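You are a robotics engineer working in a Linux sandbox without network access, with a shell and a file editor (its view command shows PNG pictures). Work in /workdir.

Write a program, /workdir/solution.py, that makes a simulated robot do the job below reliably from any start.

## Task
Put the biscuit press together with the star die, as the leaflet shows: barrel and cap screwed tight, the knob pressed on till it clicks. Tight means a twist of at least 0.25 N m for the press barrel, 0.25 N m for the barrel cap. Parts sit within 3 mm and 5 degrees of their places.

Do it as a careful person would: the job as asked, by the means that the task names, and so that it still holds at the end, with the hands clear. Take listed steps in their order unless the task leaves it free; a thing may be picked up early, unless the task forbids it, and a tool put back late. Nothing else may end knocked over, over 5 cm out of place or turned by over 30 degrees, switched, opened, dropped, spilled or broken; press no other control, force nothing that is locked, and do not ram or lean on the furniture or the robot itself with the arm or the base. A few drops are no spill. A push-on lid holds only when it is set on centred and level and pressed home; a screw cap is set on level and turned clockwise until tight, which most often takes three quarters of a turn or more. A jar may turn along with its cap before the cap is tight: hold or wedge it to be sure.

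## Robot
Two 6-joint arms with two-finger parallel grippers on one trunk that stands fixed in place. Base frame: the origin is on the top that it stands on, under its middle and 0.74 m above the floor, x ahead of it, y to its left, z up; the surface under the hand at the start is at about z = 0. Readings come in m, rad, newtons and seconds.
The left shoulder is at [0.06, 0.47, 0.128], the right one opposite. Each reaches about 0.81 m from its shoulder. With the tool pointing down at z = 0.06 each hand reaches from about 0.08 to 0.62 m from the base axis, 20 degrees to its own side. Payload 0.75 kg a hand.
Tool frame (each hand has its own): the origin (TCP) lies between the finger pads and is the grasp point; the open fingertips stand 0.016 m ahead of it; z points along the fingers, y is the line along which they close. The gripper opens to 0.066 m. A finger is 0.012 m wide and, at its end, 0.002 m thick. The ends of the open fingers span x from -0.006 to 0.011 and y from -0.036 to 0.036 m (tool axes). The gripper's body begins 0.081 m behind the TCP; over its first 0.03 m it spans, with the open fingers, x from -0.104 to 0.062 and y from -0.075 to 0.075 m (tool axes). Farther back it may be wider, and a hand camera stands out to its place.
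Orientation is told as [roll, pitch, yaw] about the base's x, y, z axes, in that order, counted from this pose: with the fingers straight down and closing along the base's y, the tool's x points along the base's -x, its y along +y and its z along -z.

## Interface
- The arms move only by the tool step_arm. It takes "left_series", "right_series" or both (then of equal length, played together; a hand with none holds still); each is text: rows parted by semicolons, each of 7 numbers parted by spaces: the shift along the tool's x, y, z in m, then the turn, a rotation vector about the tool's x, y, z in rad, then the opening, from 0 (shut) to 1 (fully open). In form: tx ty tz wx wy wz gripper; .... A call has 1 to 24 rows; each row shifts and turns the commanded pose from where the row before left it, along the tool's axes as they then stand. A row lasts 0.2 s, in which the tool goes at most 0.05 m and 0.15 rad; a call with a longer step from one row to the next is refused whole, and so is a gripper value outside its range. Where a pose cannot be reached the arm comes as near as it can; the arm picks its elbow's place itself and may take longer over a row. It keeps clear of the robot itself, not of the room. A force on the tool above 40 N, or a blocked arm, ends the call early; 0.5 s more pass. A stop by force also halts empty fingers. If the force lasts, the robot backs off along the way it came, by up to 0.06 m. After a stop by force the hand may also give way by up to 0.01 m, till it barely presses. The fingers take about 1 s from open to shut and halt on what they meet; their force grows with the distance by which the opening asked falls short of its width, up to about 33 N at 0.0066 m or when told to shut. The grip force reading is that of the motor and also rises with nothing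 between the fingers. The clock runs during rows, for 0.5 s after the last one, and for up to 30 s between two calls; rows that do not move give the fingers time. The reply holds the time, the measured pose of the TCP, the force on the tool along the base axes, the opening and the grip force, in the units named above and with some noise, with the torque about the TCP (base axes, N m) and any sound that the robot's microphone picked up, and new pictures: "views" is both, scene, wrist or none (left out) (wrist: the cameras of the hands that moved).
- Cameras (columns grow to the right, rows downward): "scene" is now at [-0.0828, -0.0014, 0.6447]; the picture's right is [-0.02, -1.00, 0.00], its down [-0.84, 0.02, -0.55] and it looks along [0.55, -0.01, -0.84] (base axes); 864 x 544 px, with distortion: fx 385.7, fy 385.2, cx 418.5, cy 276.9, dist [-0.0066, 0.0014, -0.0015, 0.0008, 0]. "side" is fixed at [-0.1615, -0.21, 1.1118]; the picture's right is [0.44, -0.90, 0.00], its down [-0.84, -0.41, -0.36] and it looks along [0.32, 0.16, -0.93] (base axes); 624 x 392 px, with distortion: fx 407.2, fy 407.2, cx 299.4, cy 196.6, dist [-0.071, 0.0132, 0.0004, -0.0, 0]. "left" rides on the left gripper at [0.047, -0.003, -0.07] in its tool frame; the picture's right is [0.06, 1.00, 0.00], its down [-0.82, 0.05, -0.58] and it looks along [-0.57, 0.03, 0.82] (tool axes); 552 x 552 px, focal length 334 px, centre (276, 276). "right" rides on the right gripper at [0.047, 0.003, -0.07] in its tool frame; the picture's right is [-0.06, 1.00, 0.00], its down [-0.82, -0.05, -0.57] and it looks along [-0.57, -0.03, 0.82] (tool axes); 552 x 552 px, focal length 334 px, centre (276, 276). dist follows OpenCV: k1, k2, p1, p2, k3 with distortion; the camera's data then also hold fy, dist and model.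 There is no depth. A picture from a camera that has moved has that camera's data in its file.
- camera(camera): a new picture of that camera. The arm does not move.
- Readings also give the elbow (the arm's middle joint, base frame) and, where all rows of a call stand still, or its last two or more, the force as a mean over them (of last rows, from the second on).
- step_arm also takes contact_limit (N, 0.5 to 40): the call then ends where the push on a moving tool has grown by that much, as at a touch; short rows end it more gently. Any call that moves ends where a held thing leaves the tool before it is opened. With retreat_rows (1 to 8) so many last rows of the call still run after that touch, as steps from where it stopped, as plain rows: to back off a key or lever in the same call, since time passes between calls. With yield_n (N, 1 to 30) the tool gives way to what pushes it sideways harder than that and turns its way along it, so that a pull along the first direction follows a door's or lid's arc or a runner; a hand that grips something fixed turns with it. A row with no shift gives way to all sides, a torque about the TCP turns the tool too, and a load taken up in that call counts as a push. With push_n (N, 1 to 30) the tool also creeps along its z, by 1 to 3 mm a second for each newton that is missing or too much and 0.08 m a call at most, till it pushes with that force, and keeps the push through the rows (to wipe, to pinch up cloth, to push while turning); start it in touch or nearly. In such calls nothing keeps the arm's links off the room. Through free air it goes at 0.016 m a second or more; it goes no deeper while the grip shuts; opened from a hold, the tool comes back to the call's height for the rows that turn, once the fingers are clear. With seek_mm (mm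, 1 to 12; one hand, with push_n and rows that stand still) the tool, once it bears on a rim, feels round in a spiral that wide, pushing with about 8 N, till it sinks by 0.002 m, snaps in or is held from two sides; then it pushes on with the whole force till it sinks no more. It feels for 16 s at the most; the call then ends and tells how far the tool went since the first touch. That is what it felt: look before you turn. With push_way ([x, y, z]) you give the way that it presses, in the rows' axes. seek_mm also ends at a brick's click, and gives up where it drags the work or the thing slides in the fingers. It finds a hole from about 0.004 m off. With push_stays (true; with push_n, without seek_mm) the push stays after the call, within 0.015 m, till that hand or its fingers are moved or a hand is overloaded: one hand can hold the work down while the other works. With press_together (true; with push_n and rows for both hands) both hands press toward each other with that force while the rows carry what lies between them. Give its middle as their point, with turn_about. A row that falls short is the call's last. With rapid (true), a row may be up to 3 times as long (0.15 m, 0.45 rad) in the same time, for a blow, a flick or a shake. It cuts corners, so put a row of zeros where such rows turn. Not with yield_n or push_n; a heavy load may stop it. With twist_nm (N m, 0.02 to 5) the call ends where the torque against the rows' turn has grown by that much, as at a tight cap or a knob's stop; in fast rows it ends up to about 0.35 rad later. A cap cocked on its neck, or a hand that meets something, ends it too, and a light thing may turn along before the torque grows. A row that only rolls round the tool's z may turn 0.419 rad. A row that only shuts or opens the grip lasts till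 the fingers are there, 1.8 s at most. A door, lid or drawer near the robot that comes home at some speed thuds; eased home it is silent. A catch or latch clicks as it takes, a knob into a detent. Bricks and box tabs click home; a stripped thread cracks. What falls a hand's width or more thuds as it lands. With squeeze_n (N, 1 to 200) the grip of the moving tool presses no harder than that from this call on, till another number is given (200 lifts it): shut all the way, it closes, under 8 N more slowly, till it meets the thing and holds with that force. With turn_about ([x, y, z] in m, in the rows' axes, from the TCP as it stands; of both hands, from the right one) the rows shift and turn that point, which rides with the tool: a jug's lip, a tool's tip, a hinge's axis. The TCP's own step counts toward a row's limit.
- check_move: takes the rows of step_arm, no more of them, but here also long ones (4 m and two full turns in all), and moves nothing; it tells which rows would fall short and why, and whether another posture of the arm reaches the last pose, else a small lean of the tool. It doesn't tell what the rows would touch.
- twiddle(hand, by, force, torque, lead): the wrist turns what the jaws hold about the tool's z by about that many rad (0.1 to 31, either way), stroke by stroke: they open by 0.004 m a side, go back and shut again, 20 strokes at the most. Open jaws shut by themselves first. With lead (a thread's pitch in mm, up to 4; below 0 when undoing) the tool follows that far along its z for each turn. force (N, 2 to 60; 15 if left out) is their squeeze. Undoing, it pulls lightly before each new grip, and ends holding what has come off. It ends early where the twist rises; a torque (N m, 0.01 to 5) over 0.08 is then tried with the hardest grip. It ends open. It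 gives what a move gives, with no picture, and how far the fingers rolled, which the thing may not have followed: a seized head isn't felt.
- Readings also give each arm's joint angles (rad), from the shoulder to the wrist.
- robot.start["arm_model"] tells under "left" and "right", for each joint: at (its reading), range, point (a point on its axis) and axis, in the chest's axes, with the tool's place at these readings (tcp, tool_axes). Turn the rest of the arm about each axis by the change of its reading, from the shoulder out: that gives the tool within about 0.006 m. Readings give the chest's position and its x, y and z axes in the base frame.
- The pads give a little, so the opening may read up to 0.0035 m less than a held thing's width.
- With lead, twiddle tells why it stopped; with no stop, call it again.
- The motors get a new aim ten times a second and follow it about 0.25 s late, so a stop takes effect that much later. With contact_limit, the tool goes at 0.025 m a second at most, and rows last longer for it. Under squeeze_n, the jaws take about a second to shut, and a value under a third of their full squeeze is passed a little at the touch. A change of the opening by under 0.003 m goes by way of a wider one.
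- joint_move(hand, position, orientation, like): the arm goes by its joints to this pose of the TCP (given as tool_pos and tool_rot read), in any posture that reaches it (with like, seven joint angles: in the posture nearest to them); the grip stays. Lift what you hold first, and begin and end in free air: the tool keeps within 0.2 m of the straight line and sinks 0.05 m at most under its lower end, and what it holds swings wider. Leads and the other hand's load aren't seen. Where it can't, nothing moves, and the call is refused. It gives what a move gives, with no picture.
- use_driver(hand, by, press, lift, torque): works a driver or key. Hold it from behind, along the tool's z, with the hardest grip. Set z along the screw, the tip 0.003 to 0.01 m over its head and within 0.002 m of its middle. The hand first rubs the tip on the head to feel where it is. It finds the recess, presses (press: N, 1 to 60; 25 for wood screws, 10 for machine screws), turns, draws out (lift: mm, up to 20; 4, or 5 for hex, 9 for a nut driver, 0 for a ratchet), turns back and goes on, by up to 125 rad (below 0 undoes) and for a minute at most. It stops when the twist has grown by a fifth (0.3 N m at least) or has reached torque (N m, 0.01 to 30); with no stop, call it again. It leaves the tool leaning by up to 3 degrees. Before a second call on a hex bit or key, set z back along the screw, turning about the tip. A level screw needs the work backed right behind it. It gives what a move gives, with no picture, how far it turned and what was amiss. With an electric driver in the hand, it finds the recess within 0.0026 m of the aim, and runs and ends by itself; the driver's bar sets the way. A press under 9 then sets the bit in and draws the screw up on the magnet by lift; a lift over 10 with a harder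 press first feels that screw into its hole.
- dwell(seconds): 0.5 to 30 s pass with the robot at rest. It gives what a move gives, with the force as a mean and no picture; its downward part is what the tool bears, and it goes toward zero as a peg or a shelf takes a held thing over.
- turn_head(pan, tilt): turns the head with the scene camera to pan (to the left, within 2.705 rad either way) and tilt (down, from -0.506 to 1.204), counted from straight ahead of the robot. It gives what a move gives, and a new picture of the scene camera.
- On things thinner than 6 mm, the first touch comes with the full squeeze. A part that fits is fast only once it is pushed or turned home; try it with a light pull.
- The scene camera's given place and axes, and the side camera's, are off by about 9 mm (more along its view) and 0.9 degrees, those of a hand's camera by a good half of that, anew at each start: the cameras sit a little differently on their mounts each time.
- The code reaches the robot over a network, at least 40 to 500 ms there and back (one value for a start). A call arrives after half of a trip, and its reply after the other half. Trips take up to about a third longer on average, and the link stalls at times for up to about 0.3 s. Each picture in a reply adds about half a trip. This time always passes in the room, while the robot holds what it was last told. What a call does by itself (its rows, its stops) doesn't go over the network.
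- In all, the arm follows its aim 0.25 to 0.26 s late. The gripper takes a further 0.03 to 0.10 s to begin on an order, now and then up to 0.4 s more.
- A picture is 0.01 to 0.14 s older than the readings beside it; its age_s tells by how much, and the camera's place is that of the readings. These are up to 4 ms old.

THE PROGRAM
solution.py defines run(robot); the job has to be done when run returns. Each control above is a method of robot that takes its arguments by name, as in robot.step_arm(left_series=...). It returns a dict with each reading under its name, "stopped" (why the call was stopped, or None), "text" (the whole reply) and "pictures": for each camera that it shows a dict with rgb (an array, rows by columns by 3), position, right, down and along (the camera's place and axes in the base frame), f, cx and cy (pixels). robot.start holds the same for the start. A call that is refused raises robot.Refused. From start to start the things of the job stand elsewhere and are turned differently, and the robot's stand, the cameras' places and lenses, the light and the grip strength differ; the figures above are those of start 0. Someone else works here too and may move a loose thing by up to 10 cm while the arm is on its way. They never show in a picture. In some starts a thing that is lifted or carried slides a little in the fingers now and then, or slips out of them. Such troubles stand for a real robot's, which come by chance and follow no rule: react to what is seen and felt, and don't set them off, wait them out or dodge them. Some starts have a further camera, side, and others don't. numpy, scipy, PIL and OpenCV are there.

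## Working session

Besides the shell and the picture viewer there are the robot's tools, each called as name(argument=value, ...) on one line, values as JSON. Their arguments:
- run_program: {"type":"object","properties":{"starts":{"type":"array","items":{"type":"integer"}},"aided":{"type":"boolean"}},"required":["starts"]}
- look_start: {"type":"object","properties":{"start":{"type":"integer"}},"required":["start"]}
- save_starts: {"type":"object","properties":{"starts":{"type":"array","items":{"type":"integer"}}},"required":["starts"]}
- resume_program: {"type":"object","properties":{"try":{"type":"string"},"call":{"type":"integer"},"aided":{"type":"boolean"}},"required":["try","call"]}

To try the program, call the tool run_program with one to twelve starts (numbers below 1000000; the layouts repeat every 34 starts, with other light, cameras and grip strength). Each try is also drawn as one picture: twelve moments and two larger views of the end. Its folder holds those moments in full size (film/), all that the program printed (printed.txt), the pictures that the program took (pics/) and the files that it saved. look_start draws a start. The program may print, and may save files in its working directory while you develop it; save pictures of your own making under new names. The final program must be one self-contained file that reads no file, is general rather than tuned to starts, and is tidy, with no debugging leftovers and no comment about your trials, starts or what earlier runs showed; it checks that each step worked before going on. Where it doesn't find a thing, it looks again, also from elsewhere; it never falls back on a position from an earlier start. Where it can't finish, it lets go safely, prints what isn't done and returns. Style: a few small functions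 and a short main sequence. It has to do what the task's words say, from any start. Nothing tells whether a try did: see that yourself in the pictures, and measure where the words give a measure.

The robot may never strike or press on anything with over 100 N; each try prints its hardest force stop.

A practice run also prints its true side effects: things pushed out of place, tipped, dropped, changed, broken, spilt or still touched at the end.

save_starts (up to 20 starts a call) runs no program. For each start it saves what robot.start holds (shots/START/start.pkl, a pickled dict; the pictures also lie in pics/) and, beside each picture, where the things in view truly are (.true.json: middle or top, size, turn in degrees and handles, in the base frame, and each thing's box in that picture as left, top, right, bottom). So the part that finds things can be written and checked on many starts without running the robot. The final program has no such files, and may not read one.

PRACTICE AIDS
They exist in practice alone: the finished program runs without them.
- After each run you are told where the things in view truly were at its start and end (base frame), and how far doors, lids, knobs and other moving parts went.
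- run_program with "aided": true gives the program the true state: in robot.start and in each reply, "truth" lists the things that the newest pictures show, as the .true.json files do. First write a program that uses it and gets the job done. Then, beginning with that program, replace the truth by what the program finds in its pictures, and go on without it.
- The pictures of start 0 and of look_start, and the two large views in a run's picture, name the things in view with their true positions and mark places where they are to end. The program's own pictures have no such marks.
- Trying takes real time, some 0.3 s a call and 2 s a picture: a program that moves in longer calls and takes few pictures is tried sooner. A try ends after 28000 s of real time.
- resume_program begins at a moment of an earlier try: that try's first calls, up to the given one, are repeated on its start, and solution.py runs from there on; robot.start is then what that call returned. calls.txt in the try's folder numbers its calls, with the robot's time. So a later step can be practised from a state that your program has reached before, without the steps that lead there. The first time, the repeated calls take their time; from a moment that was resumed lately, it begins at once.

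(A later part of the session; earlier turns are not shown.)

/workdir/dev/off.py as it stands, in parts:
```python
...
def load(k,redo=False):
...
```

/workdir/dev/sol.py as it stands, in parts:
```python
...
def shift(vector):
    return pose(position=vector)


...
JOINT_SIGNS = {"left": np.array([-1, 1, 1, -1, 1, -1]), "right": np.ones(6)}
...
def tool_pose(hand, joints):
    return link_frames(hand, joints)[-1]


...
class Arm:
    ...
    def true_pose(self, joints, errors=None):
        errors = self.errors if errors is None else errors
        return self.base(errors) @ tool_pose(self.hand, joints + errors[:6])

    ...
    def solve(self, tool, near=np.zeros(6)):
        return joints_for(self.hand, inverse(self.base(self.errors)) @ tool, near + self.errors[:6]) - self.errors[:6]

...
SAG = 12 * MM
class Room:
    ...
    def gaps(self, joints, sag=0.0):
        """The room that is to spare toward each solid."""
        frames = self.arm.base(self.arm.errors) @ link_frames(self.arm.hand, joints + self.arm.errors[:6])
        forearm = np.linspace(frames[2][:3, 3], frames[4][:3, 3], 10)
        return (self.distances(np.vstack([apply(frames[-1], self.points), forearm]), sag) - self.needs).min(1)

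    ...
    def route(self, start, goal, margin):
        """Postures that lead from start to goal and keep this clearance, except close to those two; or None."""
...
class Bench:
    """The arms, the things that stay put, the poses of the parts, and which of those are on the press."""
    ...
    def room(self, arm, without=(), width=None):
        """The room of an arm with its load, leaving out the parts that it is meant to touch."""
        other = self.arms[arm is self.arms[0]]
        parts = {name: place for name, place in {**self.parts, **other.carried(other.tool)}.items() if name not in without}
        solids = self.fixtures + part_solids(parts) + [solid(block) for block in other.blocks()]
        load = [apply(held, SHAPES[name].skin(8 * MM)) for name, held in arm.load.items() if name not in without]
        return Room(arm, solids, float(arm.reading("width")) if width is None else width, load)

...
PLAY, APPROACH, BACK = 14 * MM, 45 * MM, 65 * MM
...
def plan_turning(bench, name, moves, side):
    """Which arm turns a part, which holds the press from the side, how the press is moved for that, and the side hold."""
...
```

View /workdir/v/a.png

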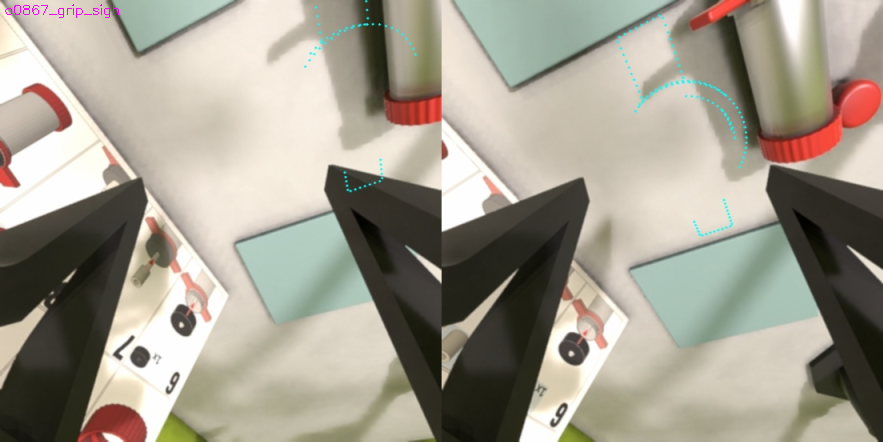

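```bash
cd /workdir; export OMP_NUM_THREADS=1 OPENBLAS_NUM_THREADS=1; sed -n 845,866p runs/038_start0/calls.txt; cat > dev/ck.py <<'E'
import sys,pickle,glob;sys.path.insert(0,'/workdir/dev')
from sol import *
np.set_printoptions(precision=2,suppress=True,linewidth=200)
class R:
    start={}
def setq(b,i,q,w=.066):
    h=b.arms[i].hand;q=np.array(q,float);b.arms[i].readings.update({h+'_joint angles':np.insert(q*JOINT_SIGNS[h],2,0),h+'_tool_pos':tool_pose(h,q)[:3,3],h+'_width':w})
def ck(run,call):
    k,n,state,arms,pics=pickle.load(open(glob.glob('/workdir/runs/%s*/ck_*_%s.pkl'%(run,call))[-1],'rb'))
    b=Bench(R());vars(b).update(state);[vars(x).update(s) for x,s in zip(b.arms,arms)]
    for i in (0,1): setq(b,i,b.arms[i].home)
    return b
E
cat > dev/t6.py <<'E'
from ck import *
b=ck('038_start0',667);w,h,_,side=plan_turning(b,'cap',[np.eye(4)],(71.5,4,82))
T=shift(b.parts['ring'][:3,3])@side;T=shift(Z*.005)@T@shift(-Z*BACK);q=h.solve(T);setq(b,0,q);r=b.room(h)
p=r.route(q,h.home,.015);print(q,p)
for a,c in zip([q]+p,p):
    for j in np.linspace(a,c,14):
        g=r.gaps(j,SAG);print(j,h.true_pose(j)[:3,3]*1e3,g.min()*1e3,g.argmin(),np.sort(g)[1]*1e3,np.argsort(g)[1])
E
cd dev; python3 t6.py
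```

```text
845 1096.0 s step_arm
846 1096.9 s step_arm
847 1098.4 s step_arm
848 1100.0 s step_arm
849 1101.1 s step_arm
850 1103.0 s step_arm
851 1104.2 s joint_move
852 1105.5 s joint_move
853 1106.9 s joint_move
854 1108.3 s joint_move
855 1110.0 s joint_move
856 1111.8 s joint_move
857 1113.6 s joint_move
858 1115.3 s joint_move
859 1117.1 s joint_move
860 1119.1 s joint_move
861 1120.6 s joint_move
862 1121.8 s dwell
863 1122.1 s camera
864 1123.3 s joint_move
865 1124.4 s joint_move
866 1125.7 s dwell
[-0.99  0.3   2.49  0.43 -1.12 -0.18] [array([-1.12,  0.12,  2.65,  0.73, -1.37,  0.12]), array([ 0.  , -0.88,  1.76,  0.  ,  1.81,  0.  ]), array([ 0.  , -0.43,  1.76,  0.  ,  1.81,  0.  ])]
[-0.99  0.3   2.49  0.43 -1.12 -0.18] [217.38  61.91  86.86] -16.33547067642212 25 7.511636018753052 15
[-1.    0.28  2.5   0.46 -1.14 -0.16] [206.9   62.14  92.26] -14.26400065422058 25 11.29543200135231 15
[-1.01  0.27  2.51  0.48 -1.16 -0.13] [196.34  62.73  97.56] -16.23587876558304 25 15.08111298084259 15
[-1.02  0.26  2.53  0.5  -1.18 -0.11] [185.72  63.69 102.79] -13.57728064060211 25 18.867498040199276 15
[-1.03  0.24  2.54  0.53 -1.2  -0.09] [175.06  65.01 107.92] -9.150831103324888 25 22.653301954269406 15
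[-1.04  0.23  2.55  0.55 -1.22 -0.06] [164.36  66.71 112.96] -6.214467883110045 25 26.437161266803738 15
[-1.05  0.22  2.56  0.57 -1.24 -0.04] [153.66  68.78 117.91] -4.098842144012451 25 30.217619389295574 15
[-1.06  0.2   2.57  0.59 -1.26 -0.02] [142.95  71.23 122.76] -4.096711277961731 25 33.993156403303146 15
[-1.07  0.19  2.59  0.62 -1.28  0.01] [132.27  74.06 127.52] -3.1968003511428833 25 37.762174159288406 15
[-1.08  0.17  2.6   0.64 -1.3   0.03] [121.63  77.26 132.19] -4.552604854106903 25 41.44422873854637 15
[-1.09  0.16  2.61  0.66 -1.32  0.05] [111.04  80.84 136.75] 0.1733952760696409 25 44.79868873953819 15
[-1.1   0.15  2.62  0.69 -1.33  0.08] [100.52  84.8  141.22] 5.562653541564941 25 48.14791843295097 15
[-1.11  0.13  2.63  0.71 -1.35  0.1 ] [ 90.09  89.13 145.59] 10.881548523902893 25 51.49018183350563 15
[-1.12  0.12  2.65  0.73 -1.37  0.12] [ 79.76  93.83 149.85] 16.1256992816925 25 50.258235931396484 5
[-1.12  0.12  2.65  0.73 -1.37  0.12] [ 79.76  93.83 149.85] 16.1256992816925 25 50.258235931396484 5
[-1.04  0.04  2.58  0.68 -1.13  0.11] [143.92  77.63 153.9 ] -0.9200108051300032 25 45.821871250867844 26
[-0.95 -0.03  2.51  0.62 -0.88  0.1 ] [212.2   77.81 165.45] -2.643482983112335 25 37.70274633169174 27
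[-0.87 -0.11  2.44  0.56 -0.64  0.09] [278.08  95.26 183.13] 6.68432354927063 25 49.15166610479355 26
[-0.78 -0.19  2.37  0.51 -0.39  0.08] [335.5  128.54 205.03] 34.10594701766968 25 91.28488779067993 5
[-0.69 -0.26  2.3   0.45 -0.15  0.08] [379.59 174.23 229.14] 64.84696805477142 25 72.19161057472229 8
[-0.61 -0.34  2.24  0.39  0.1   0.07] [407.2  227.65 253.66] 57.393714427948 8 97.45315253734589 25
[-0.52 -0.42  2.17  0.34  0.34  0.06] [417.03 283.66 277.27] 72.79851996898651 8 128.26501369476318 25
[-0.43 -0.5   2.1   0.28  0.59  0.05] [409.43 337.4  299.16] 91.89876878261566 8 150.4282202720642 25
[-0.35 -0.57  2.03  0.23  0.83  0.04] [386.02 384.91 318.99] 128.92442905902863 8 153.59689831733704 5
[-0.26 -0.65  1.96  0.17  1.08  0.03] [349.14 423.38 336.71] 164.89085519313812 8 166.65913701057434 5
[-0.17 -0.73  1.89  0.11  1.32  0.02] [301.38 451.23 352.34] 168.06031727790833 5 201.5120085477829 8
[-0.09 -0.8   1.83  0.06  1.57  0.01] [245.26 467.93 365.77] 171.60402417182925 5 224.95330834388733 25
[ 0.   -0.88  1.76  0.    1.81  0.  ] [183.06 473.72 376.67] 157.30346918106082 5 237.75230312347412 25
[ 0.   -0.88  1.76  0.    1.81  0.  ] [183.06 473.72 376.67] 157.30346918106082 5 237.75230312347412 25
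[ 0.   -0.85  1.76  0.    1.81  0.  ] [191.6  473.59 372.25] 163.87961983680728 5 233.37094449996948 25
[ 0.   -0.81  1.76  0.    1.81  0.  ] [199.97 473.47 367.54] 170.16466140747073 5 228.72073912620544 25
[ 0.   -0.78  1.76  0.    1.81  0.  ] [208.18 473.34 362.54] 176.15114331245425 5 223.8072600364685 25
[ 0.   -0.74  1.76  0.    1.81  0.  ] [216.21 473.23 357.26] 171.77061700820923 5 218.63634848594666 25
[ 0.   -0.71  1.76  0.    1.81  0.  ] [224.05 473.11 351.71] 166.3358952999115 5 213.2142927646637 25
[ 0.   -0.67  1.76  0.    1.81  0.  ] [231.69 473.   345.88] 160.6567349433899 5 207.54750037193298 25
[ 0.   -0.64  1.76  0.    1.81  0.  ] [239.13 472.9  339.8 ] 154.7399606704712 5 201.6427960395813 25
[ 0.   -0.6   1.76  0.    1.81  0.  ] [246.35 472.8  333.46] 148.59266543388367 5 195.50724291801453 25
[ 0.   -0.57  1.76  0.    1.81  0.  ] [253.35 472.7  326.88] 142.22221040725708 5 189.14823198318481 25
[ 0.   -0.53  1.76  0.    1.81  0.  ] [260.12 472.61 320.06] 135.63622498512268 5 182.57330322265625 25
[ 0.   -0.5   1.76  0.    1.81  0.  ] [266.64 472.53 313.01] 128.8426067829132 5 175.79041385650635 25
[ 0.   -0.47  1.76  0.    1.81  0.  ] [272.92 472.45 305.73] 128.71175968647003 5 168.80761051177979 25
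[ 0.   -0.43  1.76  0.    1.81  0.  ] [278.95 472.38 298.25] 131.1891224384308 5 161.63335704803467 25
```

View /workdir/runs/038_start0/film.png

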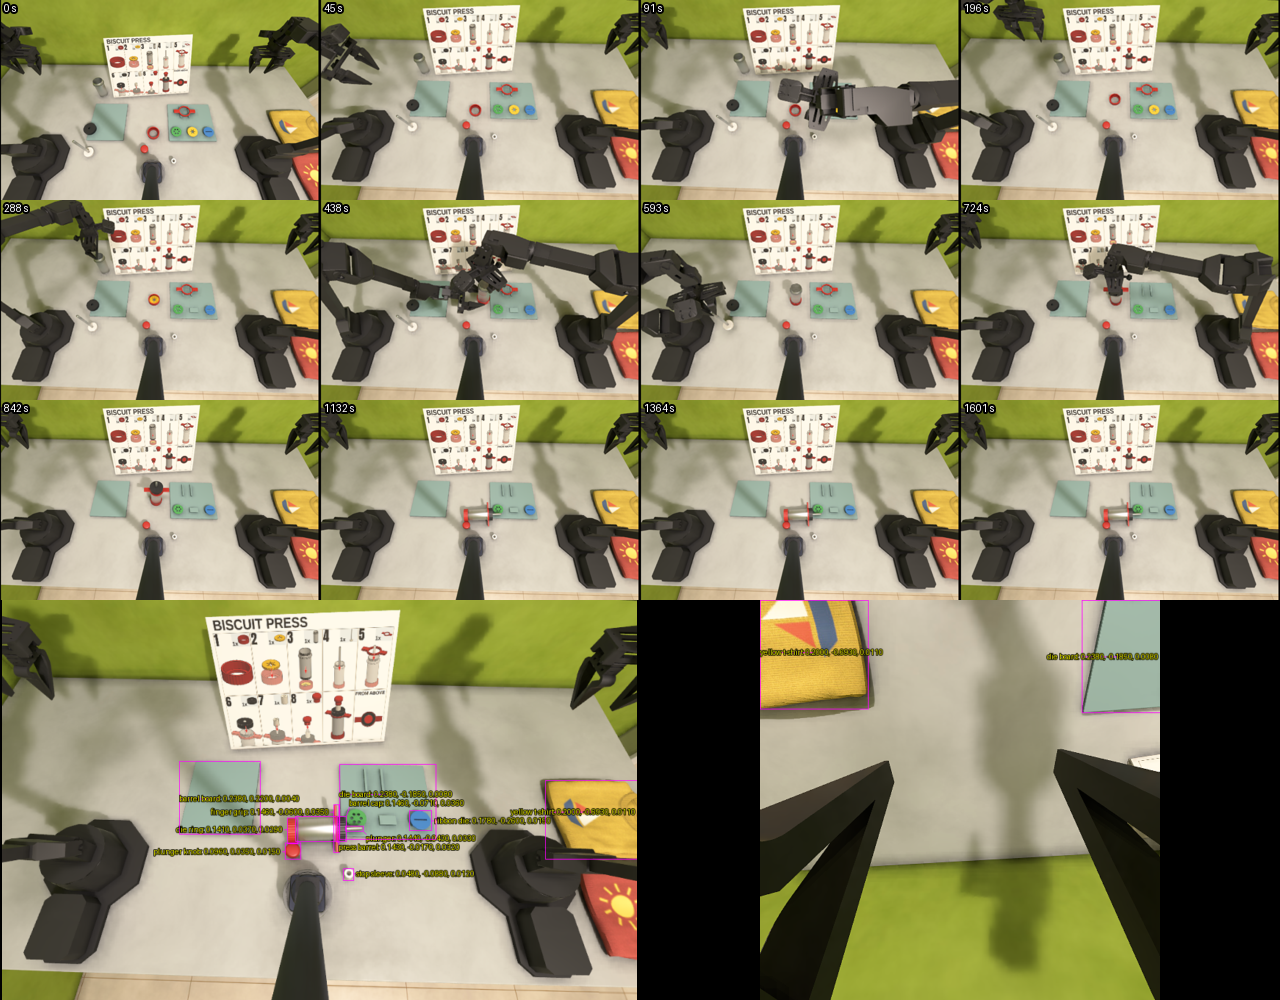

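```bash
cd /workdir; for k in 0 1 2; do grep -v "j5\|ease\|checkpoint\|measure" runs/038_start$k/log.txt | awk '/STEP 5/,/STEP 7/' | cut -c1-150; done; awk '/STEP 3/,/STEP 4/' runs/038_start1/log.txt | cut -c1-150 | grep -v "j5 -1\|j5 1\.[67]"
```

```text
 498  647 STEP 5 put the finger grip on cpu 47
 503  653   grasp grip right tilt 0 q [ 1.   0.3  1.9 -0.   0.9 -0.6]
 511  662     sight grip [ 284.6 -159.4   16. ] tilt [-0.1 -0.1] moved [ 0.1 -0.1 -0.1] share 0.83
 528  680     creep right left -0.9 miss [ 0.3 -0.1  0.9] calls 12 F [0.6 1.2 4.1] q [ 1.   0.3  1.9 -0.   0.9 -0.6]
 529  682     grip right w 58.9 gf 33.0 moved [-0.1 -0.2 -0.4] F [-1.1 -0.9  7.1]
 543  697     sight barrel [227.5  -3.    9.4] tilt [-0.   0.1] moved [-0.5  0.3  0.5] share 0.64
 563  719     creep right left -0.1 miss [0.1 0.4 0.1] calls 14 F [0.8 4.1 4. ] q [ 1.2  0.5  1.1 -0.   1.5 -0.4]
 570  725     creep right left 2.4 miss [ 0.3 -0.  -2.4] calls 7 F [ 3.   9.  15.6] q [ 1.2  0.5  1.2 -0.   1.4 -0.4]
 572  728     grip right w 65.9 gf 0.1 moved [-0.  -0.3  0. ] F [0.2 2.9 1.5]
 579  736     sight barrel [227.   -4.    9.3] tilt [0.  0.1] moved [-0.4 -1.  -0. ] share 0.72
 579  736     sight grip [226.6  -4.5 103.1] tilt [0.1 0.7] moved [-0.5 -0.4 -1.2] share 0.76
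 579  736    SITS grip True
 579  736 STEP 6 set the cap on cpu 51
 585  743   grasp cap left tilt -15 q [-1.2 -0.2  2.6  0.3  0.8  1.3]
 596  758     sight cap [187.8 296.4   8.2] tilt [-0.1  0.6] moved [ 0.3 -0.2  0.2] share 0.80
 613  776     creep left left -1.8 miss [ 0.2 -0.5  1.8] calls 12 F [ 0.5 -1.   4.8] q [-1.2 -0.2  2.6  0.3  0.8  1.3]
 614  777     grip left w 54.9 gf 32.6 moved [ 0.2 -0.2 -0.2] F [-0.5 -1.4  9.4]
 626  792     sight plunger [227.4  -3.3   9. ] tilt [ 0. -0.] moved [0.4 0.2 0.2] share 0.92
 645  812     creep left left -1.1 miss [-0.4  0.5  1.1] calls 12 F [ 1.8 -0.8  3.6] q [-1.1  0.4  1.3 -0.3  1.3 -2.3]
 654  820     creep left left 2.0 miss [ 0.7  2.1 -2. ] calls 9 F [ 3.9 -5.2 12.2] q [-1.1  0.4  1.4 -0.3  1.2 -2.3]
 656  823     grip left w 66.0 gf 0.0 moved [ 0.   0.6 -0.4] F [-0.4  1.1  1. ]
 666  834     sight grip [225.8  -6.1 102.8] tilt [0.1 0.7] moved [-0.7 -1.6 -0.3] share 0.77
 666  834     sight cap [226.6  -4.5 116. ] tilt [-0.4 -0.1] moved [0.7 1.5 1.3] share 0.83
 666  834    SITS cap True
 666  834 STEP 7 screw the cap tight cpu 56
 501  695 STEP 5 put the finger grip on cpu 47
 506  702   grasp grip right tilt 0 q [ 0.6  0.3  1.9 -0.   1.  -1. ]
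 513  711     sight grip [ 387.  -258.9   16.2] tilt [ 0.1 -0.4] moved [0.6 0.4 0.1] share 0.84
 529  729     creep right left -0.2 miss [-0.2 -0.2  0.2] calls 11 F [-1.3 -0.1  2.5] q [ 0.6  0.3  1.9 -0.   1.  -1. ]
 530  731     grip right w 58.8 gf 21.8 moved [ 0.4  0.3 -0.2] F [2.2 1.5 9.7]
 541  744     sight barrel [169.9  -2.6   9.5] tilt [0.1 0.1] moved [ 0.1 -0.1  0.1] share 0.88
 563  768     creep right left -0.9 miss [-0.  -0.1  0.9] calls 16 F [1.  3.3 2.6] q [ 1.4  0.5  1.3 -0.   1.4 -0.3]
 571  777     creep right left 0.7 miss [-0.3 -0.4 -0.7] calls 8 F [ 0.3  2.5 10.7] q [ 1.3  0.5  1.3 -0.   1.4 -0.3]
 573  779     grip right w 66.2 gf 0.1 moved [-0.4 -0.2  0.1] F [-0.5 -4.5 -0.9]
 584  791     sight barrel [169.9  -2.6   9.6] tilt [0.1 0. ] moved [ 0.  -0.1  0.1] share 0.86
 584  791     sight grip [170.   -3.3 103.5] tilt [-0.   0.7] moved [ 0.1 -0.6 -1.1] share 0.84
 584  791    SITS grip True
 584  791 STEP 6 set the cap on cpu 51
 590  799   grasp cap left tilt 0 q [-0.6  0.2  2.1 -0.1  0.9  0.8]
 598  809     sight cap [329.  266.2   0.1] tilt [-0.1  0.2] moved [-0.2 -0.2  0.1] share 0.86
 615  828     creep left left -0.8 miss [ 0.1 -0.3  0.8] calls 12 F [ 1.1 -1.3  3.1] q [-0.6  0.2  2.1 -0.1  0.9  0.8]
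 616  830     grip left w 55.0 gf 22.0 moved [-0.2  0.3 -0.6] F [ 1.7 -1.1 10.8]
 627  843     sight plunger [170.7  -4.    9.3] tilt [-0.   0.1] moved [ 0.1 -0.8 -0. ] share 0.88
 644  863     creep left left -2.7 miss [ 0.  -0.6  2.7] calls 10 F [ 1.9 -7.2  3.4] q [-1.3  0.5  1.1 -0.1  1.6 -1.7]
 656  875     creep left left 0.9 miss [ 0.2  0.5 -0.9] calls 12 F [ 2.2 -6.2 10.2] q [-1.3  0.5  1.2 -0.1  1.5 -1.7]
 658  877     grip left w 66.1 gf 0.0 moved [-0.4  0.1 -0.2] F [ 0.1 -0.7 -0.9]
 667  888     sight grip [168.6  -3.7 103.2] tilt [-0.   0.6] moved [-1.4 -0.4 -0.2] share 0.74
 667  888     sight cap [168.7  -2.8 115.3] tilt [-0.2 -0. ] moved [0.1 0.9 0.1] share 0.83
 667  888    SITS cap True
 667  888 STEP 7 screw the cap tight cpu 56
 555  638 STEP 5 put the finger grip on cpu 52
 560  644   grasp grip right tilt 0 q [ 0.8  0.2  2.1  0.1  0.9 -0.8]
 568  652     sight grip [ 285.8 -209.7   15.5] tilt [-0.1 -0.6] moved [ 0.5  0.4 -0.4] share 0.80
 584  666     creep right left -0.0 miss [ 0.1 -0.4  0. ] calls 11 F [1.5 1.  3.7] q [ 0.8  0.2  2.1  0.1  0.9 -0.8]
 585  668     grip right w 58.9 gf 28.7 moved [-0.2 -0.1 -0.3] F [0.4 0.1 8.5]
 597  680     sight barrel [161.1   0.7   8.6] tilt [-0.1 -0.1] moved [0.3 0.6 0.4] share 0.82
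 618  699     creep right left -0.5 miss [-0.   0.2  0.5] calls 15 F [2.4 7.8 1.8] q [ 1.3  0.5  1.2  0.1  1.5 -0.3]
 626  706     creep right left 0.3 miss [-0.1 -0.3 -0.3] calls 8 F [1.8 8.4 9.5] q [ 1.3  0.5  1.3  0.1  1.4 -0.3]
 628  707     grip right w 66.1 gf 0.2 moved [-0.5 -0.7  0.1] F [-1.7 -6.  -2.5]
 635  714     sight barrel [160.9  -0.1   9.2] tilt [-0.1 -0. ] moved [-0.1 -0.7  0.5] share 0.77
 635  714     sight grip [160.7  -0.5 103.1] tilt [0.2 0.9] moved [-0.2 -0.4 -1.1] share 0.79
 635  714    SITS grip True
 635  714 STEP 6 set the cap on cpu 56
 641  720   grasp cap left tilt 15 q [-1.6 -0.2  2.7  0.8  0.6 -1.7]
 652  734     sight cap [139.6 238.    5.5] tilt [-10.7   6.3] moved [-0.2 -0.1  0.2] share 0.78
 668  749     creep left left 0.4 miss [-0.5  0.4 -0.4] calls 11 F [-1.2 -0.1  5.2] q [-1.6 -0.2  2.7  0.8  0.6 -1.7]
 669  750     grip left w 55.3 gf 29.2 moved [ 0.1 -0.  -0.6] F [-2. -1.  8.]
 681  763     sight plunger [160.6  -0.8   8.5] tilt [-0.1  0.1] moved [-0.  -0.2 -0.1] share 0.84
 698  779     creep left left -1.4 miss [0.  0.4 1.4] calls 11 F [ 0.6 -2.4  4. ] q [-1.3  0.3  1.5 -0.1  1.1  0.3]
 707  786     creep left left 1.2 miss [ 0.2  0.9 -1.2] calls 9 F [ 0.8 -5.  10.3] q [-1.3  0.3  1.5 -0.1  1.1  0.3]
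 709  788     grip left w 66.1 gf 0.0 moved [-0.2  1.1 -0.3] F [-0.2  1.6  0.5]
 718  796     sight grip [159.4  -2.2 102.3] tilt [0.2 0.9] moved [-1.3 -1.7 -0.8] share 0.76
 718  796     sight cap [159.7  -1.  114.9] tilt [-0.1 -0.2] moved [0.2 1.1 0.6] share 0.78
 718  796    SITS cap True
 718  796 STEP 7 screw the cap tight cpu 63
 292  378 STEP 3 screw the barrel tight cpu 36
 293  381 checkpoint call 293
 297  385   worker right [ 40. -40.  80.] [-0.  -1.  -0.2]
 306  399     sight barrel [139.9 -21.8  15. ] tilt [-0.1  0. ] moved [0.4 0.4 0.5] share 0.93
 323  418     creep right left 0.3 miss [-0.8 -0.1 -0.4] calls 12 F [-0.4  0.3  2.8] q [ 1.4  0.4  1.4 -0.   1.3 -2.7]
 324  420     grip right w 50.5 gf 22.0 moved [-0.1 -0.1 -1.4] F [-0.2  0.1  5.7]
 326  431      j5 2.46 Mz 0.04 other 0.03 F [ 1.1  2.2 14. ] [140.  -21.8  91. ] w 47.1
 327  432     ease 14.0 -> 1.1 dz -0.1
 330  435     measure barrel [139.1 -28.   44.9] tilt [0.  2.8] moved [-0.1 -1.5 -1.1] share 0.85
 332  442      j5 -2.73 Mz -0.01 other 0.02 F [ 1.8  8.  -1.8] [140.3 -23.5 124.8] w 46.7
 340  455     beside ring [178.3 -63.2  93.5] tilt [0.2 0.5] moved [ 0.   0.6 -2.2] share 0.51
 353  469     creep left left -2.5 miss [-0.2  2.4  0.9] calls 13 F [-1.7  7.9  2. ] q [-1.2  0.4  2.1  0.4 -0.8 -0.3]
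 354  470     grip left w 55.8 gf 22.2 moved [ 0.2 -0.2 -0.9] F [-0.5  5.8  1.3]
 355  472      j5 -2.42 Mz 0.07 other 0.01 F [-1.3 -5.  -8.5] [179.5 -64.9 194. ] w 46.7
 357  483      j5 0.34 Mz 0.10 other -0.01 F [-1.3 -6.2 -9. ] [179.7 -65.9 194.7] w 46.7
 359  492      j5 2.50 Mz 0.04 other -0.02 F [-0.3 -5.  -6.2] [179.5 -66.2 195. ] w 46.7
 360  493     grip left w 66.3 gf 0.1 moved [-0.1  0.  -0.2] F [-1.   1.3  2.2]
 362  500      j5 -2.68 Mz -0.01 other 0.03 F [ 0.6  4.6 -0.8] [178.2 -63.8 196.3] w 46.7
 367  505     creep right left -1.9 miss [0.4 0.3 1.9] calls 5 F [0.4 7.  1.6] q [ 1.3  0.2  1.4 -0.   1.5 -2.7]
 368  507     grip left w 55.3 gf 21.3 moved [-0.2 -0.  -0.2] F [-0.1 -0.4  2.2]
 369  509      j5 -2.40 Mz 0.06 other -0.02 F [ 0.2  3.6 -1. ] [178.9 -64.7 189.7] w 46.7
 371  519      j5 0.36 Mz 0.07 other 0.02 F [ 0.5  2.2 -3.1] [178.8 -64.8 189.2] w 46.7
 373  528      j5 2.52 Mz 0.08 other -0.10 F [ 1.6  4.2 -1.9] [178.8 -65.2 189. ] w 46.7
 374  530     grip left w 66.0 gf 0.1 moved [-0.1  0.  -0.6] F [-0.4  1.5  0.7]
 376  537      j5 -2.67 Mz 0.01 other 0.00 F [-0.7 -1.5 -2.8] [179.2 -65.2 190. ] w 46.7
 376  537     creep right left -1.0 miss [-0.2  0.9  1. ] calls 0 F [-0.7 -1.5 -2.8] q [ 1.3  0.2  1.4 -0.   1.5 -2.7]
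 377  539     grip left w 54.5 gf 21.6 moved [ 0.9  0.3 -0. ] F [0.4 0.3 2.3]
 378  540      j5 -2.38 Mz 0.05 other 0.00 F [-0.5  1.1 -0.7] [178.8 -65.  190.2] w 46.7
 380  551      j5 0.38 Mz 0.07 other -0.07 F [-0.2  1.8 -2.7] [179.2 -65.  190.2] w 46.7
 381  554   ** step_arm ['stopped in row 7 (right hand): the torque grew by the amount asked; the commanded pose is now the measured one']
 381  554      j5 0.74 Mz -0.10 other 0.11 F [ 0.5 -2.6 -2.2] [179.1 -64.4 190.2] w 46.7
 382  555      j5 0.74 Mz 0.24 other -0.05 F [0.9 1.  0.7] [178.9 -64.3 190.3] w 46.7
 383  556      j5 0.75 Mz 0.40 other -0.27 F [1.1 5.7 4.2] [178.6 -64.3 190.2] w 46.7
 384  557      j5 0.78 Mz 0.49 other -0.37 F [0.9 1.6 0.7] [178.5 -64.3 190. ] w 46.7
 385  558     grip left w 66.0 gf 0.0 moved [ 0.  0. -0.] F [-0.7  2.2  0.8]
 395  573     measure barrel [169.8   2.1  31.6] tilt [ 0.  -0.3] moved [-0.1  0.1 -0.2] share 0.81
 404  583     creep right left 2.2 miss [-0.4 -0.4 -2.2] calls 9 F [ 0.8  6.  12.5] q [ 1.3  0.5  1.3 -0.   1.3  1.4]
 405  584     ease 12.5 -> -1.0 dz 0.0
 406  585     grip right w 61.0 gf 0.1 moved [-0.3 -0.5 -0.1] F [-0.7 -3.4 -1.2]
 414  595     sight ring [169.8  -1.7   0.8] tilt [ 0.1 -0.1] moved [-0.  -0.1  0.1] share 0.92
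 414  595     sight barrel [169.9  -2.1   9.3] tilt [0.1 0. ] moved [ 0.2 -0.3  0.1] share 0.92
 414  595    SITS barrel True
 414  595 STEP 4 put the plunger in cpu 42
```

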